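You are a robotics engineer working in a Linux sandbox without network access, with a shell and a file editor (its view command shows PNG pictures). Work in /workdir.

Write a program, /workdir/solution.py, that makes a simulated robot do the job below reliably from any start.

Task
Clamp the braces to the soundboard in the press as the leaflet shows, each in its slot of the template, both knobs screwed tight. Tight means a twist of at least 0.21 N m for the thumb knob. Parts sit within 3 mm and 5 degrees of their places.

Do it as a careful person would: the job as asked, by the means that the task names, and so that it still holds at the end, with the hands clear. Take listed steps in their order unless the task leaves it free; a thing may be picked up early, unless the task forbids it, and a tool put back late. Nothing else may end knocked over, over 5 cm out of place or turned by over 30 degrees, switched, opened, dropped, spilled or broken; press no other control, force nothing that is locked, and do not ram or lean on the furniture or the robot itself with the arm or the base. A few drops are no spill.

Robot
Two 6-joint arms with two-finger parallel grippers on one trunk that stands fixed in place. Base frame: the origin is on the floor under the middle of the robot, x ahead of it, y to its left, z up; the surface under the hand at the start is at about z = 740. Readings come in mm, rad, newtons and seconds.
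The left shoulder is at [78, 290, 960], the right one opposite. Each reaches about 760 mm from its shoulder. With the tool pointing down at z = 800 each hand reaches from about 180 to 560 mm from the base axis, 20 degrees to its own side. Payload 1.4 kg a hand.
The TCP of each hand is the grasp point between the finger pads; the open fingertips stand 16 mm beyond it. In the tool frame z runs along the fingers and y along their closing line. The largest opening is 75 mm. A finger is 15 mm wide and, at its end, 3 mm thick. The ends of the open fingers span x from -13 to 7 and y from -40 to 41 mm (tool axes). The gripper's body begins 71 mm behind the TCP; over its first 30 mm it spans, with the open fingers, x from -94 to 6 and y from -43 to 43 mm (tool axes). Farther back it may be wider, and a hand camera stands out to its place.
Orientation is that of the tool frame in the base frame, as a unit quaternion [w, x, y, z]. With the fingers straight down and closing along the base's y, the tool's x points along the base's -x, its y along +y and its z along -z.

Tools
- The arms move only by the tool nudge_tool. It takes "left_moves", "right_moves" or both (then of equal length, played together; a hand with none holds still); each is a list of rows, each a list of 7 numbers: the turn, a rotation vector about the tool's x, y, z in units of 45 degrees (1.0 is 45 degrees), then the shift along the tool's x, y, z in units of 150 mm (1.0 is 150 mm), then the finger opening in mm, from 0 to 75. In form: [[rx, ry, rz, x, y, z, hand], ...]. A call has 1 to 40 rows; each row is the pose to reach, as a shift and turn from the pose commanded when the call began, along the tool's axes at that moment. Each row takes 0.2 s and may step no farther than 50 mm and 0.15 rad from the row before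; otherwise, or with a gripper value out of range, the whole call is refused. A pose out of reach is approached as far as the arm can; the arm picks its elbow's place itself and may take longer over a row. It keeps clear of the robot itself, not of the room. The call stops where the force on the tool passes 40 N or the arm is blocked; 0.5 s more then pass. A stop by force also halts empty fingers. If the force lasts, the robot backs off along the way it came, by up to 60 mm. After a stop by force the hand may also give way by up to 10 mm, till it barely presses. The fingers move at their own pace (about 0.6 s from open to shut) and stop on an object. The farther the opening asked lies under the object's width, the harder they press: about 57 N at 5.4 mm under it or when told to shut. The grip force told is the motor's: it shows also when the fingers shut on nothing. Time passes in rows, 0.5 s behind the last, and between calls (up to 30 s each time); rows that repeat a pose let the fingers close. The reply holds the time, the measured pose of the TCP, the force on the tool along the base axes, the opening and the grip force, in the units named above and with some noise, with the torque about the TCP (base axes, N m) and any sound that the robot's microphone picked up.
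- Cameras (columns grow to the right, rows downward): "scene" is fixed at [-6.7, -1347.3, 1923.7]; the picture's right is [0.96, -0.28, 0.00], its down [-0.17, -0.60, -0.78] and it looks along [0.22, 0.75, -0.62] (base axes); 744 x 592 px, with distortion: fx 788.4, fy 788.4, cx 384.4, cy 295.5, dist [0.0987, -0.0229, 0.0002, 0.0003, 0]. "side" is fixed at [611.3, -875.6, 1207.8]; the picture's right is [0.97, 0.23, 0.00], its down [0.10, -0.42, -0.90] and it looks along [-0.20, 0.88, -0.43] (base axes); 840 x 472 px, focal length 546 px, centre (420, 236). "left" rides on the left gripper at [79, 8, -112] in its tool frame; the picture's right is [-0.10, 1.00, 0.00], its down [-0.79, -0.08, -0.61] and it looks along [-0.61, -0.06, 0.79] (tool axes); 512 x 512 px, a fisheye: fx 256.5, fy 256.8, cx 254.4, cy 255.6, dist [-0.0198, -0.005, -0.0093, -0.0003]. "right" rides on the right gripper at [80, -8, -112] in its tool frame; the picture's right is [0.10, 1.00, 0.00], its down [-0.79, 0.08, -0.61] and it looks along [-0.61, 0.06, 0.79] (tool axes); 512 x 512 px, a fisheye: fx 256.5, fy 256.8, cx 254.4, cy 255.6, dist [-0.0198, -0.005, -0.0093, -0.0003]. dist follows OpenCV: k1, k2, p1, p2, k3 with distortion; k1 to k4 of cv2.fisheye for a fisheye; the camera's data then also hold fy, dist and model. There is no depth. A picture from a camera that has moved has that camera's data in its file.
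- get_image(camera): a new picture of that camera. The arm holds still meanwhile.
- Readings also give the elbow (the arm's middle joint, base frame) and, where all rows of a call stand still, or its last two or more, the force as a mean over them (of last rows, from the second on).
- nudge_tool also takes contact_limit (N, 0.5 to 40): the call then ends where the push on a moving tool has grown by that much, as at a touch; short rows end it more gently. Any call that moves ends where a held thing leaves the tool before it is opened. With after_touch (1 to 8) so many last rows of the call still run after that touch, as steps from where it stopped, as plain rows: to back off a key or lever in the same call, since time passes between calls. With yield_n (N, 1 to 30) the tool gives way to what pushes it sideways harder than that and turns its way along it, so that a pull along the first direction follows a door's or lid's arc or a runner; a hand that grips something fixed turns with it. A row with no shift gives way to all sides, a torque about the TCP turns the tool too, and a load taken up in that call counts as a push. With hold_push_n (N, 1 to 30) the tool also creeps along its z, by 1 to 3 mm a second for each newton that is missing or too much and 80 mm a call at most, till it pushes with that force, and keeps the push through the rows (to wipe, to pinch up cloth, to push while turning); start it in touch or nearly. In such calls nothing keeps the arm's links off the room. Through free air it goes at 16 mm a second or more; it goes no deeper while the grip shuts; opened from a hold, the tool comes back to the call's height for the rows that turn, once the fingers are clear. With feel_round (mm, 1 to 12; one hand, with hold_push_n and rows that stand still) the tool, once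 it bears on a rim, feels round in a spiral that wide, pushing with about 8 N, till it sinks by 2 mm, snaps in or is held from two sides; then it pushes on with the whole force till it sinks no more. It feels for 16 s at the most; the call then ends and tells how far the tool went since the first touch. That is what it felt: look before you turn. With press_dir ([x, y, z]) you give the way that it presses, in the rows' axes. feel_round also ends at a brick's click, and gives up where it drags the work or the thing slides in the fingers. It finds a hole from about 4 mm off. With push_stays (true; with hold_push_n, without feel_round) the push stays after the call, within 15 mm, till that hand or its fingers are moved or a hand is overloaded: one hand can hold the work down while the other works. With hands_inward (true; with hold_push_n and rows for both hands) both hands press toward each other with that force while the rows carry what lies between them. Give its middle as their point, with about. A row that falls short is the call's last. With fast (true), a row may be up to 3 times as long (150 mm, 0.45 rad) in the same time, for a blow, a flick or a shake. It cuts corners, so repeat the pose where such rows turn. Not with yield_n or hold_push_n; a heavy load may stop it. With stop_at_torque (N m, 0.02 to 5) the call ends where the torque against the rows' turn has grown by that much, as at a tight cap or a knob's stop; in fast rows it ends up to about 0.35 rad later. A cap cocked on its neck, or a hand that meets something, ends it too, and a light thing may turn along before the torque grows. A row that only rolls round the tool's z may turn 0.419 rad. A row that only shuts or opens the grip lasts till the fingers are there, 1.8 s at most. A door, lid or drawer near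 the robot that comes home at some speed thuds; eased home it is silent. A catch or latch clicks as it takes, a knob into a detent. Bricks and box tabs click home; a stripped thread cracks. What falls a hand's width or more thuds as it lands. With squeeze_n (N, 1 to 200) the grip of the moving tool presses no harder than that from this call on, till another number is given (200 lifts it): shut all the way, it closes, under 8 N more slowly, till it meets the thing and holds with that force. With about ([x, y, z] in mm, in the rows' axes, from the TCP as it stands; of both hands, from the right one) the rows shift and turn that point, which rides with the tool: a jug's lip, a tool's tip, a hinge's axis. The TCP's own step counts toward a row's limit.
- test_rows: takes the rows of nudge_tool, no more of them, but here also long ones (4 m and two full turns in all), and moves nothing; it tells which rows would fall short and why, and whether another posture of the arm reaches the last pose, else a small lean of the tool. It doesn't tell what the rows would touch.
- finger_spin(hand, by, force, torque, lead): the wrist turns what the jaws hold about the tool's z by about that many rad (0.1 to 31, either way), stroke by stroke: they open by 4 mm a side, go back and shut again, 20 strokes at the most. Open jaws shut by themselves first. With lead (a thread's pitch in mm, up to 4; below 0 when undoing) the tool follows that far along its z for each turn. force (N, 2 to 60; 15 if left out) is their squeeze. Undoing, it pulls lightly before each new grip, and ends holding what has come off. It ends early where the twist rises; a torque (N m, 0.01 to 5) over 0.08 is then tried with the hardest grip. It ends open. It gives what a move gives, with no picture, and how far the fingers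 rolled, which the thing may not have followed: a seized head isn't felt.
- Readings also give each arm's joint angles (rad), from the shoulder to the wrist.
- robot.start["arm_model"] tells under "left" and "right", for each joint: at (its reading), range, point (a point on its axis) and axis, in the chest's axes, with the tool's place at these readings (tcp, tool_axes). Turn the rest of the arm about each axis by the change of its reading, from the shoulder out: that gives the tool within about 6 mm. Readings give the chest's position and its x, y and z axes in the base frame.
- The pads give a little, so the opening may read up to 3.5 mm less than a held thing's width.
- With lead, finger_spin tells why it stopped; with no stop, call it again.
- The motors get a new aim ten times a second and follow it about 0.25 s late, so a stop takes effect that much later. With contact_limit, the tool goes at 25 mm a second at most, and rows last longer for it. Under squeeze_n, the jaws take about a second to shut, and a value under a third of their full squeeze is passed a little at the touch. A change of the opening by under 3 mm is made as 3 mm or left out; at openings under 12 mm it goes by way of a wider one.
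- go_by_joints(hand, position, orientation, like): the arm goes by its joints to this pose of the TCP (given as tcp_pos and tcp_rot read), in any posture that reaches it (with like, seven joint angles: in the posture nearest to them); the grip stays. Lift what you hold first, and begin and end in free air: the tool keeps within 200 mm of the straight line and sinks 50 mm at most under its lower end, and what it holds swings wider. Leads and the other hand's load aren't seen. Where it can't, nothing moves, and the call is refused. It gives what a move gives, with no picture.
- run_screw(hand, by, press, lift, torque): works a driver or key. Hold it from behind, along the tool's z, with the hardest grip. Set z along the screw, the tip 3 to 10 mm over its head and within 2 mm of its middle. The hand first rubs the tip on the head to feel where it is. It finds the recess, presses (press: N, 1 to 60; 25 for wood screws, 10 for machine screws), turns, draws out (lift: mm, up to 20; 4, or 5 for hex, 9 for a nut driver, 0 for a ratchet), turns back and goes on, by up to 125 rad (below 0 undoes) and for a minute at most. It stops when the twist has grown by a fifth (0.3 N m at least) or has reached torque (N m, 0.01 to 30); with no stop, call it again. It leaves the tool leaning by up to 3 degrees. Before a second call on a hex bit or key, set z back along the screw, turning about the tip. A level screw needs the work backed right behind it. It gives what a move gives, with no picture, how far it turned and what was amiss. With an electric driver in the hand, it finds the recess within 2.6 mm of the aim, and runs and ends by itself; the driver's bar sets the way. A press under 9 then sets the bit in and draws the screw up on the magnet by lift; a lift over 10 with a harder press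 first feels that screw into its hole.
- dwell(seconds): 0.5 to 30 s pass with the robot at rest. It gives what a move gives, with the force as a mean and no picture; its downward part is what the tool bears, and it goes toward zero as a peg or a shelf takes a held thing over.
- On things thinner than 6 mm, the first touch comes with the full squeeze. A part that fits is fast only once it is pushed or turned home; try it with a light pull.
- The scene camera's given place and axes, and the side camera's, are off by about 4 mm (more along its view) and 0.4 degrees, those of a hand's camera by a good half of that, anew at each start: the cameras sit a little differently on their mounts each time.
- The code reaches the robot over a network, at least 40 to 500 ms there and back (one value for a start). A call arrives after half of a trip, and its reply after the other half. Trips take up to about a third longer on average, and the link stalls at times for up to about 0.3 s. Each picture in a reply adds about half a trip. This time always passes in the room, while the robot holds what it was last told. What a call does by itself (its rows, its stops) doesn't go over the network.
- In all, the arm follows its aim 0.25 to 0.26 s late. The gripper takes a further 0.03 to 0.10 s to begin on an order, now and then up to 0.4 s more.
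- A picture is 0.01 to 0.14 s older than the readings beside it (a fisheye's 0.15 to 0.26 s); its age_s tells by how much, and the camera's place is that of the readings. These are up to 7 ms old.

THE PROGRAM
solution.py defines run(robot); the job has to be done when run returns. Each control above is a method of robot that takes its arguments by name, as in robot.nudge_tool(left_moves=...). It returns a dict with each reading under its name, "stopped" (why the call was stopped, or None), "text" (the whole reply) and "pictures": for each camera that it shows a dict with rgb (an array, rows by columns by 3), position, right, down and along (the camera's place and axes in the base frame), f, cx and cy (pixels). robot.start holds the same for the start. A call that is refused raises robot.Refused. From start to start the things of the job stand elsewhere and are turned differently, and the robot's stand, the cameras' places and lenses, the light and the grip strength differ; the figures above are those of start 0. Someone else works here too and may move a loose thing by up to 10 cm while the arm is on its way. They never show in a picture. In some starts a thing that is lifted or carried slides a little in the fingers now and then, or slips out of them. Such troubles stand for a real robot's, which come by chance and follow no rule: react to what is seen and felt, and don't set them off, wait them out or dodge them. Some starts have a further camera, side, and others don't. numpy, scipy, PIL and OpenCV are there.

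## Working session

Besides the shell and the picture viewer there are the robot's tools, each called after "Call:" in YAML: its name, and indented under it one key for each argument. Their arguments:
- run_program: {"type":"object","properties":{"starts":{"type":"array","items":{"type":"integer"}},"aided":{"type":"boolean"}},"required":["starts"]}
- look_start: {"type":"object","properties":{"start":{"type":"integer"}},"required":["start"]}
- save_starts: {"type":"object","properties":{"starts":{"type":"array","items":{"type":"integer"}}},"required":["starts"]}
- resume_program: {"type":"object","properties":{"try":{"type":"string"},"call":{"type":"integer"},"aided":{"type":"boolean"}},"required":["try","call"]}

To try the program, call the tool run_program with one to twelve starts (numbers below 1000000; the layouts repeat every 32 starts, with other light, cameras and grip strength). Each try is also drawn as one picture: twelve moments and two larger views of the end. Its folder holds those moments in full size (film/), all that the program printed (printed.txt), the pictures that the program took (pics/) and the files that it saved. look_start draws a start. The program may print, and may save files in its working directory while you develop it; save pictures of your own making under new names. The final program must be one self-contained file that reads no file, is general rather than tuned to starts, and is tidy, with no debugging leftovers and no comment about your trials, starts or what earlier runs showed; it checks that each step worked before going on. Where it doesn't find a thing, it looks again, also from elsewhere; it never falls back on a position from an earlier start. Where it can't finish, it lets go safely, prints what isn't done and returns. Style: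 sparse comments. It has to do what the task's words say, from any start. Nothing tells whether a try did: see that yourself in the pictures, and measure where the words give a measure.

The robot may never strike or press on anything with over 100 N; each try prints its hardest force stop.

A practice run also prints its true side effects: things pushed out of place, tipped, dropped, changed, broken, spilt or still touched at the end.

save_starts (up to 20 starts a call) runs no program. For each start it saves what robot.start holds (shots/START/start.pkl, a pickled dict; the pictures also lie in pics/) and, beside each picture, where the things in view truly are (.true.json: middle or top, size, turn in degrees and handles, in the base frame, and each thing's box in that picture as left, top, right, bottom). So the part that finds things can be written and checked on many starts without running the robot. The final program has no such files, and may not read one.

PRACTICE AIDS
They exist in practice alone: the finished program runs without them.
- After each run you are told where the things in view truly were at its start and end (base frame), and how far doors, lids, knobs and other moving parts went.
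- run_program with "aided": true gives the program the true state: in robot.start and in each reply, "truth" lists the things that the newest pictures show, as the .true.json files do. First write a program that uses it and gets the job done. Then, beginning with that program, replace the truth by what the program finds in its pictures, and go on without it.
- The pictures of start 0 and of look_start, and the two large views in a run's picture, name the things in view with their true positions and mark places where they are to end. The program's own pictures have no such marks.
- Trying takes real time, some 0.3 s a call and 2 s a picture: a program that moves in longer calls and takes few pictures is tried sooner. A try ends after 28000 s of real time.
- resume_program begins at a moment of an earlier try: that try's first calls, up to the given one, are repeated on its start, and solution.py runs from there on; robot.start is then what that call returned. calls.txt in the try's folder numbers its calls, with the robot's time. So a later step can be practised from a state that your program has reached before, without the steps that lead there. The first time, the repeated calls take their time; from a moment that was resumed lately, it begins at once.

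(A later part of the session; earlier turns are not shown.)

```bash
cd /workdir && cat src/f_bench.py src/g_plan.py
```

```text
# The bench

class Thing:
    def __init__(self, shape, X, trust=1.0):
        self.shape, self.X, self.origin, self.trust = shape, X, X, trust

    def top(self):
        return self.X[2, 3] + self.shape.top

    def boxes(self):
        B = self.shape.boxes
        centres = apply(self.X, np.c_[B[:, :2], B[:, 4]])
        return np.c_[centres[:, :2], np.full(len(B), yaw_of(self.X)), B[:, 2:4], centres[:, 2]]


MAP_X, MAP_Y = np.arange(200, 800, 4.0), np.arange(-700, 700, 4.0)
PLINTH = np.array([[0, 0, 0, 183, 438, 890], [60, 300, 0, 75, 75, 1050], [60, -300, 0, 75, 75, 1050]])


def clearance(points, boxes, floor=TABLE):
    """The least distance of points from the floor and from upright boxes (x, y, yaw, half length, half width, top)."""
    d = points[:, None, :2] - boxes[:, :2]
    c, s = np.cos(boxes[:, 2]), np.sin(boxes[:, 2])
    outside = np.stack([np.abs(d[..., 0] * c + d[..., 1] * s) - boxes[:, 3], np.abs(d[..., 1] * c - d[..., 0] * s) - boxes[:, 4], points[:, 2:] - boxes[:, 5]])
    gap = np.linalg.norm(np.maximum(outside, 0), axis=0) + np.minimum(outside.max(0), 0)
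    return min(gap.min(initial=1e3), points[:, 2].min() - floor)


def hand_points(opening):
    return np.vstack(finger_lumps(opening) + BODY + [CAMERA])


def bearing(hand, point):
    return np.arctan2(point[1] - SHOULDER[hand][1], point[0] - SHOULDER[hand][0])


class Bench:
    """What is known of the table, and how the arms get about and look at it."""

    def __init__(self, robot):
        self.arms = {hand: Arm(robot, hand) for hand in SIDE}
        self.things, self.stack, self.views, self.rests, self.press, self.busy = [], [], [], {}, None, None
        self.models = [arm.model for arm in self.arms.values()]
        self.mat = np.zeros((len(MAP_Y), len(MAP_X)), bool)

    def boxes(self, but=()):
        return np.vstack([PLINTH] + [t.boxes() for t in self.things if t not in but])

    def forget(self, *things):
        self.things = [t for t in self.things if t not in things]

    def arm(self, hand):
        """The arm that is to work now; the other one makes room."""
        if self.busy not in (None, hand):
            self.park(self.arms[self.busy])
        self.busy = hand
        return self.arms[hand]

    def nearer(self, point):
        return self.arm('left' if point[1] > 0 else 'right')

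    def park(self, arm):
        side = SIDE[arm.hand]
        self.travel(arm, arm.model.solve(pose(pointing(side * 45 * DEG), (270, side * 510, 940))))

    def travel(self, arm, q, pace=1.0):
        """Goes to joint angles by a way that is high enough."""
        points = hand_points(arm.opening)
        if arm.held:
            points = np.vstack([points, apply(arm.held.X, np.vstack(arm.held.shape.lumps)[::3])])
        boxes, floor = self.boxes(), TABLE + (35 if self.press else 80)

        def above(q, lift):
            return arm.model.solve(shift(z=lift) @ arm.model.tool(q)) if lift else q

        def room(q):
            return clearance(apply(arm.model.tool(q), points), boxes, floor)

        ends = [next((above(end, lift) for lift in range(0, 160, 10) if room(above(end, lift)) > 22), end) for end in (arm.q, q)]
        for lift in range(0, 150, 20):
            a, b = above(ends[0], lift), above(ends[1], lift)
            if min(room(between) for between in np.linspace(a, b, 3 + int(np.abs(a - b).max() / .08))) > 18:
                break
        path, last = [], arm.q
        for q in (ends[0], a, b, ends[1], q):
            if np.abs(q - last).max() > 1e-4:
                way = np.sign(q - last) * (np.abs(q - last) > .5 * DEG)
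                path.append(arm.led(q, way))
                last = q
        arm.send(path + path[-1:] * 2 + [arm.led(last)], pace)

    def view(self, arm, point, far=330.0, tilt=0.0, turn=0.0, lean=0.0):
        """Takes a picture of a point from that far off; angles in degrees from the arm's own direction."""
        x, y = self.press.X[:2, 3] if self.press else (485, 0)
        shunned = np.vstack([PLINTH, [x + 290, y, 0, 110, 340, TABLE + 265]])  # the leaflet stands behind the press

        def flaw(T):
            q, spare = joints(arm.hand, T)
            return max(0, 10 - spare) + max(0, q[3] - Q_MAX[3]) / DEG + max(0, 25 - clearance(apply(T, hand_points(75)), shunned))

        turns = [pointing(bearing(arm.hand, point), angle * DEG, lean * DEG) @ rz(-turn * DEG) for angle in [*np.arange(tilt, 50, 5), -10, -20]]
        poses = [pose(R, point - R @ (MOUNT[arm.hand][:3, 3] + far * np.array([-.17, 0, .985]))) for R in turns]
        self.travel(arm, arm.model.solve(min(poses, key=flaw)))
        return arm.look()

    def learn(self, pic, fit, z=None):
        self.views.append((pic.hand, pic.q, fit, z))
        self.press.X = calibrate({hand: arm.model for hand, arm in self.arms.items()}, self.views, self.press.X)
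        self.arms[pic.hand].place_camera(pic)
        fit.X = pic.T @ fit.C

    def find(self, arm, shape, z, cue, places):
        for place in places:
            pic = self.view(arm, np.array([*place, z]), 350, 10)
            fit = search(pic, shape, z, cue)
            if fit:
                return pic, fit
        raise Trouble(f'the {shape.name} is not to be seen')

    def find_press(self):
        """Finds the press, and calibrates both arms on views of it."""
        for arm in self.arms.values():
            arm.anchor()
            self.park(arm)
        for hand, side in SIDE.items():
            arm = self.arm(hand)
            places = [(x, y * side) for y in (30, 200, -130) for x in (520, 400, 620)]
            pic, fit = self.find(arm, PRESS, TABLE + 24, wooden, ([self.press.X[:2, 3]] if self.press else []) + places)
            if not self.press:
                self.press = Thing(PRESS, levelled(fit.X, TABLE + 24))
                self.things.append(self.press)
            self.learn(pic, fit)
            for far, tilt, turn, lean, y in ((270, 5, -65, 0, 0), (240, 25, -25, 18, -30), (250, 0, 0, 0, 80), (240, 30, 30, -18, 0), (270, 5, 65, 0, 30)):
                pic = self.view(arm, self.press.X[:3, 3] + [0, y * side, 0], far, tilt, turn, lean)
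                fit = fit_at(pic, PRESS.edges, self.press.X, on_table(1, .3))
                if fit.share > .7 and fit.good > 150:
                    self.learn(pic, fit)

    def uncovered(self, pic, things, grow=2):
        arm = self.arms[pic.hand]
        for thing in things:
            C = inv(arm.model.eye()) @ thing.X if thing is arm.held else inv(pic.T) @ thing.X
            pic = pic.without(pic.shadow(thing.shape.lumps, C, grow))
        return pic

    def loose(self, name=None):
        return [t for t in self.things if t.shape in SMALL and t not in self.stack and name in (None, t.shape.name)]

    def scan(self, arm, point, far=290.0, tilt=0.0, turn=0.0):
        """Looks at a place for free mat and for small parts; gives those that it sees."""
        pic = self.view(arm, np.array([*point[:2], TABLE + 8]), far, tilt, turn)
        masks = stuff(pic)
        self.mat |= pic.without(1 - masks['mat']).ortho(shift(z=TABLE), MAP_X, MAP_Y)[1]
        pic = self.uncovered(pic, [t for t in self.things if t not in self.loose()], 3)
        found = []
        for fit in find_small(pic, masks):
            thing = Thing(fit.shape, fit.X, fit.merit - np.linalg.norm(fit.C[:3, 3]) / 2500)
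            rivals = [t for t in self.loose() if apart(t.X, thing.X) < 22]
            if all(t.trust < thing.trust for t in rivals):
                self.forget(*rivals)
                self.things.append(thing)
                found.append(thing)
        return found

    def spots(self, thing):
        """Poses where a thing could be put down: a plate on its rest or crosswise on the press, a small part on the free mat."""
        shape, spots = thing.shape, []
        rim = lifted(resample(shape.outline, 15)[0], 0)
        if shape in self.rests:
            spots = [self.rests[shape].X @ flat(x, 0, REST.top, yaw * DEG) for x in (0, -30, -55) for yaw in (0, 20, -20)]
            spots = [X for X in spots if clearance(apply(X, rim), self.press.boxes()) > 6]
        if shape is TEMPLATE:
            spots += [self.press.X @ flat(0, 25, BOARD.top, yaw * DEG) for yaw in (-50, -70, -90)]
        if shape in SMALL:
            room, boxes = cv2.distanceTransform(self.mat.astype(np.uint8), cv2.DIST_L2, 5) * 4, self.boxes([thing])
            for x, y, yaw in itertools.product(MAP_X[15:110:8], MAP_Y[25:-25:8], np.arange(0, 60 if shape is KNOB else 360, 20) * DEG):
                P = apply(flat(x, y, TABLE + 5, yaw), rim)
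                if room[tuple(((P[:, 1::-1] - (MAP_Y[0], MAP_X[0])) // 4).astype(int).T)].min() > 21 and clearance(P, boxes, 0) > 21:
                    spots.append(flat(x, y, TABLE, yaw))
        return spots


# Grasps

class Grasp:
    """A tool pose G in a thing's frame, with the fingertips over a point and down to the height low.

    The hand comes in at A, which leans about the thing's length where the arm would not reach otherwise.
    """

    def __init__(self, point, low, heading, tilt, span, slack, cost=0.0, lean=0.0):
        R = pointing(heading, tilt * DEG)
        p = np.array([*point, 0.0]) - R @ [2, 0, 14]
        p[2] = low - min((R @ [x, 0, 16])[2] for x in (-3, 7))
        self.G, self.span, self.opening, self.tilt = pose(R, p), span, min(75.0, span + slack), tilt
        self.A = shift(z=low + 3) @ pose(rx(lean * DEG)) @ shift(z=-low - 3) @ self.G
        self.low, self.proud = low, max(0.0, .8 - low)
        self.cost = cost + (tilt / (38 if tilt > 0 else 18)) ** 2 + (lean / 12) ** 2


def pinches(point, closing, span, low, slack, cost=0.0, tilts=range(-20, 51, 5), lean=0.0):
    return [Grasp(point, low, closing + way * 90 * DEG, tilt, span, slack, cost, lean) for way in (1, -1) for tilt in tilts]


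def board_grasps(low):
    """From the sound hole to the outline, where the two edges are near enough to parallel."""
    centre, grasps = SOUND_HOLE.mean(0), []
    out = resample(guitar(), .5)[0] - centre
    for angle, cost in ((20, .3), (30, .2), (40, 0), (50, .3), (100, .1), (105, .1)):
        far = np.linalg.norm(out[np.abs(np.arctan2(out[:, 1], out[:, 0]) - angle * DEG).argmin()])
        for a in (angle * DEG, -angle * DEG):
            grasps += pinches(centre + rz(a)[:2, 0] * (far + 22.9) / 2, a, far - 22.9, low, 9, cost + 9 * (low > 0), range(-20, 51 - 15 * (low > 0), 5))
    return grasps


def template_grasps():
    grasps = pinches((49, 0), 0, 67.6, .8, 7, .3) + pinches((19.4, 0), 0, 8.4, .8, 7, .8)
    for side in (1, -1):
        grasps += pinches((46, side * 41.5), 90 * DEG, 37, .8, 14, .5)
        grasps += [g for x, cost in ((-25, .3), (-45, .7), (-62, 1.4)) for g in pinches((x, side * 32.7), 90 * DEG, 55.8, -2, 7, cost)]
    return grasps


def wood_grasps(shape):
    """The grasps that are fit for the work, and rougher ones that only serve to bring the part nearer."""
    length, width = np.ptp(shape.outline, axis=0).tolist()
    xs, short, thin = np.linspace(-1, 1, 5) * (length / 2 - 14), length < 70, width < 8
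    if shape.top < 10:
        offered = [Grasp((way * (length / 2 - 7), 0), 1.5, (1 - way) * 90 * DEG, tilt, width, 14) for way in (1, -1) for tilt in range(0, 21, 5)]
        return offered, [g for x in xs for g in pinches((x, 0), 90 * DEG, width, 1.5, 14, (x / 30) ** 2)] + pinches((0, 0), 0, length, 1.5, 14, .5) * short
    sides = [g for x in xs for g in pinches((x, 0), 90 * DEG, width, 8.5, 14, (x / 30) ** 2)]
    ends = pinches((0, 0), 0, length, 8.5, 14, .6 if thin else .2) * short
    for grasp in sides + ends:
        grasp.cost += (grasp.tilt / (30 if grasp.span < 8 else 42)) ** 4
    leans = [(x, way * lean) for x in xs[::2] for way in (1, -1) for lean in (0, 8, 16, 24, 32, 40) if lean < 40 or thin]
    rough = [g for x, lean in leans for g in pinches((x, 0), 90 * DEG, width, 3 + abs(lean) / 5, 15, 2.0, range(0, 49, 8), lean)]
    rough += [Grasp((0, way * (2 - width / 2)), 11, way * 90 * DEG, tilt, length, 14, 4) for way in (1, -1) for tilt in range(46, 55)] * short
    return [g for g in sides if g.tilt <= 40 or not thin] + ends, rough


BOARD.grasps, BOARD.rough, TEMPLATE.grasps = board_grasps(-6.5), board_grasps(.5), template_grasps()
CAUL.grasps = [g for x in (-70, -45, -20, 0, 20, 45, 70) for g in pinches((x, 0), 90 * DEG, 22, 14, 20, (x / 35) ** 2)]
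KNOB.grasps = [g for a in range(0, 180, 15) for g in pinches((0, 0), a * DEG, 30, 6, 18)]
for wood in [*UPRIGHT.values(), *LYING.values()]:
    wood.grasps, wood.rough = wood_grasps(wood)


def strain(model, T):
    """How awkward tool poses (any leading axes) are for an arm; infinite where it cannot take them."""
    q, spare = joints(model.hand, inv(model.base()) @ T)
    q = q - model.terms(np.array([0, .9, 1.0, .8, 1.57, 0])) @ model.par[6:-6]
    room = np.delete(np.minimum(q - Q_MIN, Q_MAX - q), 2, -1).min(-1) / DEG
    cost = (38 / (np.maximum(spare, 0) + 10)) ** 2 + (7 / (np.maximum(room, 0) + 2)) ** 2
    return np.where((spare > 3) & (room > 2) & (q[..., 2] < 2.8), cost, np.inf)


def hand_clear(T, opening, boxes):
    fingers, bulk = apply(T, np.vstack(finger_lumps(opening))), apply(T, np.vstack(BODY + [CAMERA]))
    return clearance(fingers, boxes) > .4 and clearance(bulk, boxes) > 6


class Move:
    """One hand takes a thing by a grasp and puts it down at a pose."""

    def __init__(self, cost, hand, grasp, to):
        self.cost, self.hand, self.grasp, self.to = cost, hand, grasp, to


def efforts(models, grasps, poses, rise=25.0, taking=False):
    """The strain of coming down by rise, by arm, pose of the thing and grasp."""
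    T = np.array(poses)[:, None] @ np.array([g.A if taking else g.G for g in grasps]).reshape(-1, 4, 4)
    return np.array([np.maximum(strain(model, T), strain(model, shift(z=rise) @ T)) for model in models])


def takeable(models, grasps, X, boxes):
    """Those of the grasps that an arm can take at X, and the strain for each arm."""
    strains = efforts(models, grasps, [X], taking=True)
    keep = [k for k, g in enumerate(grasps) if np.isfinite(strains[..., k]).any() and hand_clear(X @ g.A, g.opening, boxes)]
    return [grasps[k] for k in keep], strains[..., keep]


def placing(models, grasps, taking, targets, boxes, rise=25.0, care=.5):
    """The easiest move to one of the targets, given the strain of taking the thing by each grasp; None if there is none."""
    costs = care * (efforts(models, grasps, targets, rise) + [g.cost for g in grasps]) + .5 * taking
    for index in np.argsort(costs, axis=None)[:600]:
        m, t, g = np.unravel_index(index, costs.shape)
        grasp = grasps[g]
        if np.isfinite(costs[m, t, g]) and hand_clear(shift(z=grasp.proud) @ targets[t] @ grasp.G, min(grasp.opening, grasp.span + 7), boxes):
            return Move(costs[m, t, g], models[m].hand, grasp, targets[t])
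    return None


def best_move(models, grasps, X, targets, boxes, rise=25.0, care=.5):
    return placing(models, *takeable(models, grasps, X, boxes), targets, boxes, rise, care)


def best_detour(models, shape, X, spots, targets, boxes, rise):
    """The first of two moves that lead to a target by way of one of the spots, with the cost of both."""
    early, taking = takeable(models, shape.grasps + shape.rough, X, boxes)
    first = .5 * ([g.cost for g in early] + taking + efforts(models, early, spots)).min((0, 2), initial=np.inf)
    ending = [g.cost for g in shape.grasps] + efforts(models, shape.grasps, targets, rise).min(1, keepdims=True)
    second = (ending + .5 * efforts(models, shape.grasps, spots)).min((0, 2), initial=50)
    moves = []
    for s in np.argsort(first + second)[:300]:
        there = len(moves) < 10 and placing(models, early, taking, [spots[s]], boxes)
        if there:
            on = best_move(models, shape.grasps, spots[s], targets, boxes, rise, 1.0)
            there.cost += on.cost if on else 50
            moves.append(there)
    return min(moves, key=lambda m: m.cost, default=None)


def drawn(press, hand, distance):
    """Where the press stands once the stud on this hand's side has come that much nearer."""
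    pivot = min(apply(press, HOLES), key=lambda stud: SIDE[hand] * stud[1])
    return flat(*pivot, SIDE[hand] * distance / (2 * STUD)) @ shift(*-pivot) @ press


def best_sweep(models, seat, boxes):
    """The hand, the grasp and the two end headings of the handiest stroke that turns a knob on this seat."""
    options = []
    for model, tilt in itertools.product(models, range(10, 51, 5)):
        grasp = Grasp((0, 0), 4.5, 0, tilt, 30, 14)
        headings = bearing(model.hand, seat) + np.arange(-90, 91, 10) * DEG
        T = np.array([flat(*seat, heading) @ grasp.G for heading in headings])
        costs = np.maximum(strain(model, T), strain(model, shift(z=20) @ T))
        costs[[not (np.isfinite(c) and hand_clear(shift(z=-2) @ t, grasp.opening, boxes)) for c, t in zip(costs, T)]] = np.inf
        for a, b in itertools.combinations(range(len(headings)), 2):
            options.append((costs[a:b + 1].max() / 2 + 30 / (b - a) + (tilt / 38) ** 2, model.hand, grasp, headings[b], headings[a]))
    cost, *sweep = min(options, key=lambda o: o[0])
    if not np.isfinite(cost):
        raise Trouble('the knob cannot be reached')
    return sweep
```

```bash
cd /workdir && cat src/h_hands.py
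```

```text
# Taking and putting

class Hands(Bench):
    """Takes things up and puts them down. A held thing's X is its pose in the tool's frame."""

    def on_press(self, X):
        return X[2, 3] > TABLE + 15 and (np.abs((inv(self.press.X) @ X)[:2, 3]) < (170, 100)).all()

    def exposed(self, shape, X):
        """The edges of a shape at X that a slot of the template does not hide."""
        if shape.name in SIZES and self.on_press(X):
            return shape.edges[apply(inv(self.press.X) @ X, shape.edges.P)[:, 2] > BOARD.top + TEMPLATE.top + 1].coloured((0, 0, 0))
        return shape.edges

    def sight(self, arm, thing):
        higher = [t for t in self.things if t is not thing and t.top() > thing.top() - 1]
        pic = self.uncovered(arm.look(), higher)
        fit = fit_at(pic, self.exposed(thing.shape, thing.X), thing.X, on_table(1.5, 1, .3 if thing.shape in SMALL else .6))
        if fit.share < .45 or fit.good < 20:
            raise Trouble(f'the {thing.shape.name} is not where it was')
        thing.X = fit.X
        return pic, fit

    def seize(self, arm, thing, grasp, wider=3.0):
        """Comes down on a thing and shuts the fingers; tells whether they hold it."""
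        goal = thing.X @ grasp.A
        over = thing.X @ shift(z=thing.shape.top - grasp.low + 4) @ grasp.A
        arm.opening = grasp.opening
        arm.follow(arm.line(over), .4)
        arm.settle(over, 1.0, (.4, .4, .5, 1, 1, .3))
        arm.follow(arm.line(goal), .25)
        arm.settle(goal, 1.1, tries=3)
        miss = untwist(inv(arm.tool()) @ goal @ shift(z=12)) - [0, 0, 0, 0, 0, 12]
        arm.grip(0, squeeze_n=thing.shape.squeeze)
        if not -4.5 < arm.width - grasp.span < wider:
            arm.grip(grasp.opening)
            return False
        self.forget(thing)
        arm.held, thing.grasp, thing.felt = thing, grasp, False
        thing.X = shift(z=12) @ twist(miss * [0, 1, 0, 1, 0, 1]) @ shift(z=-12) @ inv(grasp.G)
        return True

    def take(self, arm, thing, grasp, lift=55):
        small = thing.shape in SMALL
        arm.opening = min(75.0, grasp.opening + 25 * small)
        self.travel(arm, arm.model.solve(thing.X @ shift(z=30 + small * max(10, grasp.tilt)) @ grasp.A))
        self.sight(arm, thing)
        if not self.seize(arm, thing, grasp):
            raise Trouble(f'the fingers missed the {thing.shape.name}')
        if lift:
            arm.rise(lift, .3)
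        self.feel(arm, arm.look(), spread(np.array([.3, .3, .5]), .9) if small else spread(2, 1.5))

    def feel(self, arm, pic, doubt):
        """Finds how the held thing sits in the fingers, where it may have slid down; doubt is about the fingertips, in the tool's axes."""
        thing, eye, small = arm.held, arm.model.eye(), arm.held.shape in SMALL
        if not arm.holds():
            raise Trouble(f'the {thing.shape.name} slipped out of the fingers')
        if thing.shape is CAUL:  # its handle lies flat between the pads
            doubt = doubt * np.array([.1, 1, .1, 1, .1, 1]) ** 2
        edges, doubt = thing.shape.edges.coloured((0, 0, 0)), carried(doubt, inv(thing.X) @ shift(z=12))
        if small:  # too little of it shows to tell its distance
            ray = np.r_[0, 0, 0, unit((inv(thing.X) @ eye)[:3, 3])]
            across = np.eye(6) - .9 * np.outer(ray, ray)
            doubt = across @ doubt @ across
        down = -arm.tool()[2, :3] * [1, 0, 1]

        def slid(drop, swing=0):
            return Fit(pic, edges, inv(eye) @ pose(ry(swing * DEG), down * drop + 12 * UP) @ shift(z=-12) @ thing.X, doubt)

        fits = [slid(drop) for drop in (0, 2, 4, 6)]
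        if not small and max(f.share for f in fits) < .8:
            fits += [slid(drop, swing) for swing in (5, -5, 10, -10, 15, -15) for drop in (0, 4)]
            fits += [Fit(pic, edges, max(fits, key=lambda f: f.share).C @ shift(x), doubt) for x in (-3.5, 3.5)]
        if not small and max(f.share for f in fits) < .6:
            wide = carried(spread(5, 3), inv(thing.X) @ shift(z=12))
            fits += [Fit(pic, edges, Fit(pic, thing.shape.edges, f.C, wide).C, doubt) for f in fits[:16:2]]
        best = max(fits, key=lambda f: f.share)
        if not small and best.share < .45:
            raise Trouble(f'the {thing.shape.name} is not seen in the fingers')
        if best.share > (max(.72, fits[0].share + .3) if small else fits[0].share + .06):
            thing.X = eye @ best.C
        elif not (small and thing.felt):
            thing.X = eye @ fits[0].C
        thing.felt = True

    def put(self, arm, X):
        goal = X @ inv(arm.held.X)
        self.travel(arm, arm.model.solve(shift(z=14) @ goal))
        arm.settle(shift(z=7) @ goal, 1.2)
        arm.follow(arm.line(shift(z=-1) @ goal), .2, False)
        self.let_go(arm, X, 10)

    def let_go(self, arm, X, slack):
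        arm.relax()
        thing, arm.held = arm.held, None
        thing.X = X
        self.things.append(thing)
        arm.grip(max(arm.width + 4, min(thing.grasp.opening, thing.grasp.span + slack)))
        arm.rise(40)

    def misfit(self, arm, entry, keys, hover):
        """How far two key points of the held thing would miss their entry when dipped by the shoulder, with the derivative."""
        P, J, turn = arm.motion(apply(arm.held.X, keys))
        error = apply(entry, keys) - P
        arc = J[:, :2, 1] / J[:, 2:, 1]
        along, across = entry[:2, 0], entry[:2, 1]
        roll = rvec(entry[:3, :3] @ (arm.tool() @ arm.held.X)[:3, :3].T) @ entry[:3, 0]
        table = np.concatenate([(error + UP * hover)[..., None], J], 2)
        side = np.concatenate([error[:, :2, None], J[:, :2]], 2) - arc[..., None] * np.concatenate([error[:, 2:, None], J[:, 2:]], 2)
        rows = np.vstack([along @ side.mean(0), across @ side, .2 * table[:, 2].mean(0), .15 * (table[0, 2] - table[1, 2]), .12 / DEG * np.r_[roll, entry[:3, 0] @ turn]])
        rows[3:, 0] -= np.clip(rows[3:, 0], -.2, .2)
        return rows[:, 0], rows[:, 1:]

    def base_in(self, pic, base, cover=(), doubt=.5):
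        """The pose of the press, with the template if that is on it, or of the template alone, as this picture has it."""
        parts = []
        for layer in [base] + [t for t in self.stack if t.shape is TEMPLATE and t is not base]:
            edges = layer.shape.edges.raised(layer.X[2, 3] - base.X[2, 3])
            clear = self.uncovered(pic, [t for t in self.stack if t.top() > layer.top() + 1])
            parts.append(edges[locate(clear, edges, inv(pic.T) @ base.X)[0]])
        pic, edges = self.uncovered(pic, cover), sum(parts[1:], parts[0])
        fit = fit_at(pic, edges, base.X, on_table(doubt, .4 * doubt))
        if fit.share < .6:
            fit = max([fit] + [fit_at(pic, edges, base.X, spread(move / 4, move)) for move in (2, 4, 8)], key=lambda f: f.share)
        if fit.share < .4:
            raise Trouble(f'the {base.shape.name} is not where it was')
        return fit.X

    def move_press(self, X):
        move = X @ inv(self.press.X)
        for thing in [self.press, *self.stack]:
            thing.X = move @ thing.X

    def track_press(self, arm):
        """Finds the press anew, with all that is on it, in case it has slid."""
        pic = self.view(arm, self.press.X[:3, 3], 330, 10)
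        self.move_press(levelled(self.base_in(pic, self.press, doubt=9), self.press.X[2, 3]))

    def draw_press(self, distance):
        """Draws one end of the press towards the robot by its stud."""
        arm = self.nearer(self.press.X[:3, 3])
        stud = max(HOLES, key=lambda hole: SIDE[arm.hand] * apply(self.press.X, hole)[1])
        grasps, strains = takeable([arm.model], pinches(stud[:2], 0, 8, 22, 14), self.press.X, self.boxes())
        if not grasps:
            raise Trouble('the press cannot be reached')
        grasp = grasps[np.argmin(strains.ravel() + [g.cost for g in grasps])]
        arm.opening = grasp.opening
        self.travel(arm, arm.model.solve(shift(z=35) @ self.press.X @ grasp.G))
        start = self.base_in(arm.look(), self.press) @ grasp.G
        arm.follow(arm.line(start), .25)
        arm.settle(start, 1.5, tries=2)
        arm.grip(0, squeeze_n=30)
        for lag in (0, 10, 20, 30):
            if start[0, 3] - arm.tool()[0, 3] < distance - 4:
                arm.follow(arm.line(shift(-distance - lag) @ start), .2, False)
        arm.relax()
        arm.grip(grasp.opening)
        self.move_press(drawn(self.press.X, arm.hand, start[0, 3] - arm.tool()[0, 3]))
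        arm.rise(35)
        self.track_press(arm)

    def over(self, arm, base, doubt=.7):
        """Looks at the held thing and the thing under it; gives the latter's pose."""
        small = arm.held.shape in SMALL
        pic = self.uncovered(arm.look(), [t for t in self.stack if small and t.shape in SMALL])
        self.feel(arm, pic, spread(.2, .4) if small else spread(doubt, doubt))
        return self.base_in(pic, base, [arm.held])

    def offsets(self, arm, seat, keys):
        """How far key points of the held thing are from where they would be on the seat, in its axes."""
        return apply(inv(seat) @ arm.tool() @ arm.held.X, keys) - keys

    def align(self, arm, base, mouth, keys):
        """Hovers so that a dip takes the held thing's key points to mouth, in the base's frame; gives the base's pose."""
        for look in range(4):
            seen = self.over(arm, base)
            if look == 3 or np.linalg.norm(self.misfit(arm, seen @ mouth, keys, 4)[0]) < .75:
                return seen
            arm.mend(lambda: self.misfit(arm, seen @ mouth, keys, 4), .45, 7)

    def onto_studs(self, arm, place):
        """Dips the held plate onto the studs' tips; gives the press's pose once both holes are on."""
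        def look():
            press = self.over(arm, self.press, 1.5)
            return press, self.offsets(arm, press @ mouth, HOLES)

        mouth, aim, width = levelled(place, STUD_TOP), np.zeros(2), arm.width
        nearer = {BOARD: min(1.1, (arm.held.grasp.tilt / 40) ** 2), TEMPLATE: .4, CAUL: 0}[arm.held.shape]  # a bright plate seems so much nearer
        self.travel(arm, arm.model.solve(self.press.X @ shift(z=9) @ mouth @ inv(arm.held.X)))
        for along, aside in np.add([(0, 0), (0, 0), (0, .8), (0, -.8), (0, 0), (2, 0), (-2, 0), (0, 1.5), (0, -1.5), (0, 0)], (0, nearer)):
            press = self.align(arm, self.press, mouth @ shift(*aim + (along, aside)), HOLES)
            arm.follow([arm.dipped(arm.q, self.offsets(arm, press @ mouth, HOLES)[:, 2].mean() + 7)], .2, False)
            press, holes = look()
            if holes[:, 2].min() > -2.5:
                aim = np.clip(aim - .5 * np.clip(holes[:, :2].mean(0) - (along, aside), -2, 2), -2, 2)
                self.rub(arm, press @ mouth, [(4, aside, 0), (-4, aside, 0)], -3)
                press, holes = look()
            if holes[:, 2].min() < -2.5 and holes[:, 2].max() > -1.7:  # one hole is on: swing about it
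                on = holes[:, 2].argmin()
                turns = np.array([1, -1, 1.6, -1.6]) * DEG * np.sign(holes[1 - on, 1] * HOLES[on, 0])
                self.rub(arm, press @ mouth, [(holes[on, 0], -HOLES[on, 0] * a, a) for a in turns], holes[:, 2].mean() - 4)
                press, holes = look()
            if holes[:, 2].max() < -1.7 and np.abs(holes[:, :2]).max() < 5:
                return press
            arm.follow([arm.dipped(arm.q, holes[:, 2].min() - 4.5)], .2, False)
            if arm.width < width - 1:
                break
        raise Trouble(f'the {arm.held.shape.name} does not go onto the studs')

    def slide_down(self, arm, place, press):
        """Lowers a plate along the studs, working it to and fro where their shanks begin, and lets it go."""
        def way(*stops):
            return [arm.model.solve(press @ shift(*stop) @ inv(arm.held.X)) for stop in stops]

        turn, z = levelled(place, 0), place[2, 3] + arm.held.grasp.proud
        press = press @ turn
        arm.follow(arm.line(press @ shift(z=SHANK_TOP - 4.5) @ inv(arm.held.X), 8), .2, False)
        for angle in (0, 0, .5, -.5, 0, 1, -1, 0, 1.5, 0):
            press = self.over(arm, self.press, 1.5) @ turn
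            holes = self.offsets(arm, press, HOLES)
            caught = holes[:, 2] > SHANK_TOP - 2.2
            if not caught.any():
                break
            swing = -6.5 * rz(angle)[:2, :2] @ unit(holes[caught, :2].mean(0) + 1e-3)
            arm.follow(way(*[(*(swing * s), SHANK_TOP - 2 - k / 3) for k, s in enumerate((0, .5, 1, 0, -.5, -1, 0, .5, 1, 0))]), .2, False)
        if z < SHANK_TOP - 8:
            arm.follow(arm.line(press @ shift(z=z) @ inv(arm.held.X), 8), .2, False)
        self.let_go(arm, self.press.X @ place, 9)

    def rub(self, arm, seat, offsets, enough):
        """Strokes the held thing to these offsets (x, y, yaw) from its seat, bearing down lightly, till it is low enough."""
        for x, y, yaw in offsets:
            now = inv(seat) @ arm.tool() @ arm.held.X
            if now[2, 3] < enough:
                return True
            stops = np.linspace([*now[:3, 3] - 2 * UP, yaw_of(now) if yaw else 0], [x, y, now[2, 3] - 4, yaw], 5)
            arm.follow([arm.model.solve(seat @ flat(*stop) @ inv(arm.held.X)) for stop in stops], .2, False)
        return (inv(seat) @ arm.tool() @ arm.held.X)[2, 3] < enough

    def sound(self, arm, base, beside):
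        """Sets the held brace down beside its slot; the touch tells where its foot is in the fingers."""
        thing = arm.held
        level = self.over(arm, base) @ beside
        arm.settle(shift(z=4) @ level @ inv(thing.X), 1.2, tries=3)
        arm.follow([arm.dipped(arm.q, self.offsets(arm, level, thing.shape.ends)[:, 2].mean() + 7)], .2, False)
        height = self.offsets(arm, self.over(arm, base) @ beside, thing.shape.ends)[:, 2].min()
        up, ray = arm.tool()[2, :3], unit(thing.X[:3, 3] - arm.model.eye()[:3, 3])
        way = ray * (ray @ up) + .5 * up
        thing.X = shift(*-height * way / (way @ up)) @ thing.X
        arm.follow([arm.dipped(arm.q, -5)], .2, False)

    def insert(self, arm, base, place, depth):
        """Works the held small part down by depth to its place in the base's frame."""
        thing = arm.held
        mouth, aside = shift(z=depth) @ place, unit(thing.grasp.G[:3, 1] * [1, 1, 0])
        ahead = np.cross(aside, UP)
        self.travel(arm, arm.model.solve(base.X @ shift(z=9) @ mouth @ inv(thing.X)))
        for k, trial in enumerate((0, 0, .9, -.9, 1.6, -1.6)):
            if thing.shape is not KNOB and k % 2 == 0:
                self.sound(arm, base, mouth @ shift(y=6 * np.sign(apply(inv(place), (0, 60, 0))[1])))
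            seat = self.align(arm, base, mouth @ shift(*aside * trial), thing.shape.ends) @ place
            arm.follow([arm.dipped(arm.q, self.offsets(arm, seat, thing.shape.ends)[:, 2].mean() - depth + 5)], .2, False)
            if self.rub(arm, seat, np.outer([-5, 4, -8, 7], ahead) + aside * trial, 4.8):
                down = self.rub(arm, seat, [4 * (a * ahead + b * aside) for a, b in ((0, 1), (0, -1), (1, 0), (-1, 0), (1, 1), (-1, -1), (0, 0))], .6)
                if self.offsets(arm, self.over(arm, base) @ place, thing.shape.ends)[:, 2].mean() < (5 if thing.shape is KNOB else 2.6):
                    return
                if not down and thing.shape is not KNOB:  # it has been pushed askew in the fingers
                    break
            arm.follow(arm.line(seat @ shift(z=depth + 5) @ inv(thing.X)), .2, False)
        raise Trouble(f'the {thing.shape.name} does not go in')

    def oversee(self, arm, base, point, far, tilt, lean=0.0, cover=()):
        """A picture of a point on the press, with the camera's place taken from the base that it shows."""
        arm.opening = 75.0
        pic = self.view(arm, point, far, tilt, 0, lean)
        pic.T = base.X @ inv(self.base_in(pic, base, cover)) @ pic.T
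        return pic

    def proud(self, arm, thing, base, place, levels=(0,)):
        """Looks how far a thing that has been let go stands above its place; either end may have stuck at one of the levels."""
        seat, half, small, brace = base.X @ place, thing.shape.ends[0, 0], thing.shape in SMALL, thing.shape.name in SIZES
        edges = self.exposed(thing.shape, seat).coloured((0, 0, 0))
        doubt = spread(np.array([1, .7 / half / DEG, .4]), np.array([.5, .5, .6 if brace else 1.2]))
        starts = [seat @ pose(ry((b - a) / 2 / half), (0, 0, (a + b) / 2)) for a, b in itertools.product(levels, repeat=2)]
        for tilt, lean in ((20, 0), (30, 12), (15, -12)):
            pic = self.oversee(arm, base, seat[:3, 3] + 7 * UP, 215 if small else 280, tilt, lean, [thing])
            pic = self.uncovered(pic, [t for t in self.stack if brace and t.shape in SMALL])
            fits = [Fit(pic, edges, inv(pic.T) @ X, doubt) for X in starts]
            fit = max(fits, key=lambda f: f.good * f.share * (1.2 if f is fits[0] else 1))
            if fit.share > (.78 if brace else .55):
                thing.X = pic.T @ fit.C
                return apply(inv(seat) @ thing.X, thing.shape.ends)[:, 2].max()
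        raise Trouble(f'the {thing.shape.name} is not at its place')

    def turn_knob(self, arm, seat, grasp, start, end, step, idle):
        """One stroke of the hand about a stud; gives the highest twist. idle collects the twists of a knob that runs freely."""
        def arc(a, b):
            return [arm.model.solve(flat(*seat, h) @ grasp.G) for h in np.linspace(a, b, 2 + int(abs(b - a) / (14.5 * DEG)))[1:]]

        heading, most = start, 0.0
        while heading > end + 1e-3 and most < TIGHT:
            goal = max(end, heading - (step if most < .1 else 4 * DEG))
            aims = arm.leading(arc(heading, goal))[0]
            arm.send(aims[:1] + aims[1::2] + aims[-1:] * 3)
            heading, reading = goal, arm.twist_about(seat)
            most = max(most, reading - np.median(idle))
            if most < .1:
                idle.append(reading)
        arm.relax()
        arm.grip(grasp.opening)
        if most < TIGHT:
            aims = arm.leading(arc(heading, start))[0]
            arm.send(aims[:1] + aims[1::2] + aims[-1:])
        return most
```

```bash
cd /workdir && cat src/i_job.py
```

```text
# The job

HALF_TURN = flat(yaw=np.pi)
MEETING = shift(400, 0, TABLE + 120)  # where one hand passes a brace to the other
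CUES = {BOARD: wooden, TEMPLATE: orange, CAUL: wooden}


class Job(Hands):

    def __init__(self, robot):
        super().__init__(robot)
        self.plates, self.scanned, self.work = {}, set(), None

    def survey(self):
        x, y = self.press.X[:2, 3]
        for hand, shape in (('right', TEMPLATE), ('left', BOARD)):
            if shape not in self.plates:
                places = [(x + ahead, y + SIDE[hand] * aside) for aside in (280, 420) for ahead in (-70, -200, 50)]
                pic, fit = self.find(self.arm(hand), shape, TABLE + 24, CUES[shape], places)
                self.learn(pic, fit, TABLE + 24)
                self.plates[shape] = Thing(shape, levelled(fit.X, TABLE + 24))
                self.rests[shape] = Thing(REST, levelled(fit.X, TABLE))
                self.things += [self.plates[shape], self.rests[shape]]
        pic, fit = self.find(self.nearer((x, y)), CAUL, TABLE, wooden, [(x - 185, y), (x - 185, y + 80), (x - 185, y - 80)])
        self.plates[CAUL] = Thing(CAUL, levelled(fit.X, TABLE))
        self.things.append(self.plates[CAUL])

    def look_for(self, name, count):
        """Scans new places till so many of these parts are known; while none is, it scans them all again from other sides."""
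        side = 1 if name == KNOB.name else -1
        places = [(x, y * side) for y in (250, 500, 50, -250, -500) for x in (330, 500, 670)[::1 if y % 100 else -1]]
        for turn in (0, 45, -45):
            for place in places:
                if sum(t.trust > .58 for t in self.loose(name)) < count and place not in self.scanned:
                    self.scan(self.nearer(place), place, turn=turn)
                    self.scanned.add(place)
            if self.loose(name):
                return
            self.scanned, count = set(), 1
        raise Trouble(f'no {name} is to be seen')

    def inspect(self, thing):
        """Takes a close look at a small part; gives it as it is now seen."""
        self.work = thing
        self.forget(thing)
        for turn in (0, 40):
            near = [t for t in self.scan(self.nearer(thing.X[:3, 3]), thing.X[:3, 3], 200, 0, turn) if t.shape.name == thing.shape.name]
            if near:
                return min(near, key=lambda t: apart(t.X, thing.X))
        raise Trouble(f'the {thing.shape.name} is not where it was')

    def choose(self, name, count, targets):
        """The loose part of this name that is handiest for the targets."""
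        def cost(thing):
            move = best_move(self.models, UPRIGHT.get(name, KNOB).grasps, thing.X, targets, self.boxes([thing]), 20, 1.0)
            return (move.cost if move else 20) + 5 * (thing.trust < .58) + 30 * (thing.shape in LYING.values())

        astray = [t for t in self.loose(name) if self.on_press(t.X)]
        if astray:
            return astray[0]
        self.look_for(name, count - sum(t.shape.name == name for t in self.stack))
        return self.inspect(min(self.loose(name), key=cost))

    def fetch(self, thing, targets, rise, models=None):
        """Takes a thing by a grasp that suits one of the targets, putting it down on the way where that helps."""
        self.work, models = thing, models or self.models
        for stops in range(4):
            boxes = self.boxes([thing])
            move = direct = best_move(models, thing.shape.grasps, thing.X, targets, boxes, rise, 1.0)
            if not direct or direct.cost > 3 + 2 * stops:
                spots = [X for X in self.spots(thing) if np.abs(apply(X, HOLES) - apply(thing.X, HOLES)).max() > 15]
                detour = spots and best_detour(models, thing.shape, thing.X, spots, targets, boxes, rise)
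                if detour and (not direct or detour.cost + 1 + 2 * stops < direct.cost):
                    move = detour
            if not move:
                break
            arm = self.arm(move.hand)
            if not self.on_press(thing.X):
                thing.origin = thing.X
            self.take(arm, thing, move.grasp)
            if move is direct:
                return arm, move.to
            self.put(arm, move.to)
        raise Trouble(f'the {thing.shape.name} cannot be reached')

    def lay_plate(self, shape, z):
        thing = self.work = self.plates[shape]
        places = [shift(z=z)] + [shift(z=z) @ HALF_TURN] * (shape is CAUL)
        place = min(places, key=lambda T: abs(yaw_of(inv(self.press.X @ T) @ thing.X)))
        holes = apply(inv(self.press.X @ place) @ thing.X, HOLES) - HOLES
        arm = self.arms[self.busy]
        if np.abs(holes[:, :2]).max() > 8 or holes[:, 2].max() + z > STUD_TOP - 3:
            arm, X = self.fetch(thing, [self.press.X @ T for T in places], STUD_TOP + 8 - z)
            place = inv(self.press.X) @ X
            self.slide_down(arm, place, self.onto_studs(arm, place))
        for _ in range(3):
            if self.proud(arm, thing, self.press, place, (0, SHANK_TOP - z)) < 4.3:
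                return self.settled(thing, self.press.X @ place)
            move = best_move(self.models, shape.grasps, thing.X, [self.press.X @ place], self.boxes([thing]), 10, 1.0)
            if not move:
                break
            arm = self.arm(move.hand)
            self.take(arm, thing, move.grasp, 0)
            self.slide_down(arm, place, self.over(arm, self.press))
        raise Trouble(f'the {shape.name} hangs on the studs')

    def lay_caul(self):
        """Lays the caul; where that would stretch the arms too far, the press is drawn a little nearer first."""
        def handy(press):
            strains = efforts(self.models, CAUL.grasps, [press @ shift(z=CAUL_LEVEL)], 35)
            return (strains + [g.cost for g in CAUL.grasps]).min() < 3.3

        while not handy(self.press.X) and apart(self.press.X, self.press.origin) < 30 and not self.on_press(self.plates[CAUL].X):
            hand = self.nearer(self.press.X[:3, 3]).hand
            self.draw_press(next((d for d in range(20, 60, 5) if handy(drawn(self.press.X, hand, d - 8))), 60))
        self.lay_plate(CAUL, CAUL_LEVEL)

    def settled(self, thing, X):
        thing.X, self.work = X, None
        self.stack.append(thing)

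    def foot_of(self, thing):
        """Looks at a lying brace from the side, bringing it nearer if need be; tells to which side its foot is."""
        views = [Grasp((0, 0), 77, way * 90 * DEG, tilt, 0, 0, (45 - tilt) / 5) for way in (1, -1) for tilt in (45, 40, 35)]
        for _ in range(3):
            move = best_move(self.models, views, thing.X, [thing.X], self.boxes(), 0)
            if move:
                arm = self.arm(move.hand)
                arm.opening = 75.0
                self.travel(arm, arm.model.solve(thing.X @ move.grasp.G))
                return foot_side(*self.sight(arm, thing), thing.shape)
            spots = [X for X in self.spots(thing) if takeable(self.models, views[::3], X, PLINTH)[1].min(initial=9) < 1]
            self.put(*self.fetch(thing, spots, 20))
        raise Trouble(f'the foot of the {thing.shape.name} is not to be seen')

    def stand_up(self, thing):
        """Stands a lying brace on its foot: one hand offers it by an end, and the other takes it at right angles."""
        self.work = thing
        foot, giver = self.foot_of(thing), self.nearer(thing.X[:3, 3])
        taker, side = next(arm for arm in self.arms.values() if arm is not giver), SIDE[giver.hand]
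        turn, (length, width, height) = flat(yaw=np.pi * (foot != side)), SIZES[thing.shape.name]
        X = self.fetch(thing, [MEETING @ pose(rx(-side * 45 * DEG)) @ turn], 20, [giver.model])[1]
        self.travel(giver, giver.model.solve(X @ inv(thing.X)))
        self.feel(giver, giver.look(), spread(.2, .4))
        upright = Thing(UPRIGHT[thing.shape.name], giver.tool() @ thing.X @ turn @ pose(rx(side * 90 * DEG), (0, side * height / 2, width / 2)))
        grasp = Grasp((length / 2 - 54, 0), 6, 0, 10, width, 24)
        try:
            self.travel(taker, taker.model.solve(upright.X @ shift(z=80) @ grasp.G))
            if not self.seize(taker, upright, grasp):
                raise Trouble(f'the fingers missed the {thing.shape.name}')
        finally:
            done, self.busy = (giver, taker.hand) if taker.held else (taker, giver.hand)
            done.held = None
            done.grip(45)
            done.follow(done.line(done.tool() @ shift(z=-60)), .3)
            self.park(done)
        self.work, upright.origin = upright, thing.origin
        self.feel(taker, taker.look(), spread(1, 1.5))
        self.put(taker, self.spot_for(taker))
        return self.inspect(upright)

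    def set_brace(self, name, slot):
        template = self.plates[TEMPLATE]
        targets = [template.X @ slot, template.X @ slot @ HALF_TURN]
        thing = self.choose(name, len(SLOTS[name]), targets)
        while thing.shape is not UPRIGHT[name]:
            thing = self.stand_up(thing)
        arm, X = self.fetch(thing, targets, 20)
        place = inv(template.X) @ X
        self.insert(arm, template, place, TEMPLATE.top)
        self.let_go(arm, X, 8)
        if self.proud(arm, thing, template, place) > 2.2:
            raise Trouble(f'the {name} is not down in its slot')
        self.settled(thing, X)

    def start_knob(self, x):
        targets = [self.press.X @ flat(x, 0, THREAD_TOP, yaw) for yaw in np.arange(0, 360, 15) * DEG]
        middle = (self.press.X[0, 3] - 190, 0)
        if middle not in self.scanned:
            self.scan(self.arm('left'), middle)
            self.scanned.add(middle)
        thing = self.choose(KNOB.name, 2, targets)
        arm, X = self.fetch(thing, targets, 20)
        place = inv(self.press.X) @ X
        self.insert(arm, self.press, place, STUD_TOP - THREAD_TOP)
        self.let_go(arm, X, 10)
        if self.proud(arm, thing, self.press, place) > 6:
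            raise Trouble('the knob is not on its stud')
        thing.turns, thing.idle, thing.tight = 0, [.08], False
        self.settled(thing, X)

    def tighten(self, x):
        """Screws the knob on this stud down, stroke by stroke, till the twist tells that it is tight."""
        place = shift(x, 0, CAUL_TOP)
        knob = min(self.stack, key=lambda t: apart(t.X, self.press.X @ place))
        seat = (self.press.X @ place)[:3, 3]
        hand, grasp, start, end = best_sweep(self.models, seat, self.boxes([knob, self.press]))
        arm = self.arm(hand)
        arm.opening = grasp.opening
        self.travel(arm, arm.model.solve(shift(z=30) @ flat(*seat, start) @ grasp.G))
        seat = (self.base_in(arm.look(), self.press) @ place)[:3, 3]
        ready = flat(*seat, start) @ grasp.G
        arm.follow(arm.line(ready), .3)
        squeeze = 22
        while True:
            arm.settle(ready, 1.5, tries=2)
            arm.grip(0, squeeze_n=squeeze)
            if not 25 < arm.width < 35:
                raise Trouble('the fingers missed the knob')
            knob.turns += (start - end) / (2 * np.pi)
            step = 4 * DEG if knob.tight else 15 * DEG if knob.turns > 5.1 else start - end
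            most = self.turn_knob(arm, seat, grasp, start, end, step, knob.idle)
            knob.tight = most > .17
            if most >= TIGHT:
                break
            if knob.turns > 14:
                raise Trouble('the knob does not get tight')
            squeeze = min(squeeze + 6 * knob.tight, 50)
        arm.rise(30)
        if self.proud(arm, knob, self.press, place) > 3.5:
            raise Trouble('the knob is tight before it is down')

    def clear_template(self, thing):
        """Takes a brace that lies astray on the template back to the mat."""
        template, (length, width, _) = self.plates[TEMPLATE], SIZES[thing.shape.name]
        grasps = [g for slack in (14, 22) for g in pinches((0, 0), 90 * DEG, width, 1.5, slack, (22 - slack) / 4)]
        grasps += pinches((0, 0), 0, length, 1.5, 14, 2.0) * (length < 70)
        for tilt in (15, 30, 0):
            pic = self.oversee(self.nearer(template.X[:3, 3]), template, template.X[:3, 3], 250, tilt)
            X = stray(self.uncovered(pic, [t for t in self.stack if t.shape in SMALL], 3), template.X)
            move = X is not None and best_move(self.models, grasps, X, self.spots(thing), self.boxes())
            if move:
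                arm, thing.X = self.arm(move.hand), X
                self.travel(arm, arm.model.solve(shift(z=45) @ X @ move.grasp.A))
                if self.seize(arm, thing, move.grasp, 14):
                    arm.rise(55, .3)
                    return self.put(arm, move.to)

    def find_plate(self, thing):
        """Looks for a plate around the place where it was last, and on the studs."""
        point, shape, loose = thing.X[:3, 3], thing.shape, spread(np.array([8, 8, 5]), np.array([10, 10, 15]))
        known = [thing.X] + [self.press.X @ shift(z=z) for z in (8, SHANK_TOP, STUD_TOP)]
        known += [levelled(thing.X, z) @ shift(0, y) for z in (TABLE + 5, TABLE + 30, TABLE + 55) for y in (-25, 0, 25)]
        for step in ((0, 0), (-70, 0), (0, 90), (0, -90), (70, 0)):
            pic = self.view(self.nearer(point), np.r_[point[:2] + step, TABLE + 24], 340, 10)
            starts = known + [X for z in (0, 25, 50) for X in guesses(pic, shape, TABLE + z, pale if shape is BOARD else CUES[shape], 3)]
            fit = max((fit_at(pic, shape.edges, X, loose) for X in starts), key=lambda f: f.good * f.share)
            if fit.share > .55 and fit.good > len(shape.edges.P) / 8:
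                thing.X = fit.X
                return self.things.append(thing)
        raise Trouble(f'the {shape.name} is not to be seen')

    def find_again(self, thing):
        if thing.shape is KNOB and thing in self.things and self.on_press(thing.X):
            return
        self.forget(thing)
        if thing.shape not in SMALL:
            return self.find_plate(thing)
        if thing.shape is not KNOB and self.on_press(thing.X):
            self.clear_template(thing)
            self.forget(thing)
        self.scan(self.nearer(thing.X[:3, 3]), thing.X[:3, 3])

    def spot_for(self, arm):
        """A handy place on the mat for the small part that this arm holds."""
        thing, spots = arm.held, self.spots(arm.held)
        costs = efforts([arm.model], [thing.grasp], [*spots, thing.origin])[0, :-1, 0] + [apart(X, arm.tool()) / 300 for X in spots]
        free = (spots[k] for k in np.argsort(costs) if np.isfinite(costs[k]) and hand_clear(spots[k] @ thing.grasp.G, thing.grasp.opening, self.boxes()))
        return next(free, thing.origin)

    def free_hand(self):
        """Lifts the hand clear and puts down what it still holds."""
        arm = self.arms[self.busy]
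        if arm.held and not arm.holds():
            arm.held.X, arm.held = arm.tool() @ arm.held.X, None
        if not arm.held:
            arm.grip(max(arm.opening, arm.width + 8))
        if arm.tool()[2, 3] < TABLE + 130:
            arm.rise(55)
        arm.anchor()
        if arm.held:
            self.put(arm, self.spot_for(arm) if arm.held.shape in SMALL else arm.held.origin)

    def recover(self):
        self.free_hand()
        if self.stack:
            with contextlib.suppress(Trouble):
                self.track_press(self.arms[self.busy])
        if self.work:
            self.find_again(self.work)
            self.work = None

    def steps(self):
        yield 'finding the press', self.find_press, ()
        yield 'finding the plates', self.survey, ()
        yield 'the soundboard', self.lay_plate, (BOARD, 0)
        yield 'the template', self.lay_plate, (TEMPLATE, BOARD.top)
        for name, slots in SLOTS.items():
            for k, slot in enumerate(slots, 1):
                yield f'{name} {k}', self.set_brace, (name, slot)
        yield 'the caul', self.lay_caul, ()
        for words, x in (('left', STUD), ('right', -STUD)):
            yield f'putting on the {words} knob', self.start_knob, (x,)
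        for words, x in (('tightening the left', STUD), ('tightening the right', -STUD), ('rechecking the left', STUD)):
            yield f'{words} knob', self.tighten, (x,)

    def attempt(self, step, args, refused):
        for trial in range(10):
            try:
                if trial:
                    self.recover()
                step(*args)
                return True
            except (Trouble, refused) as trouble:
                print('Trouble:', trouble)
        return False

    def withdraw(self):
        self.free_hand()
        self.park(self.arms[self.busy])


def run(robot):
    job = Job(robot)
    steps = list(job.steps())
    while steps and job.attempt(*steps[0][1:], robot.Refused):
        steps.pop(0)
    job.attempt(job.withdraw, (), robot.Refused)
    print('Not done: ' + ', '.join(words for words, _, _ in steps) if steps else 'The braces are clamped and both knobs are tight.')
```

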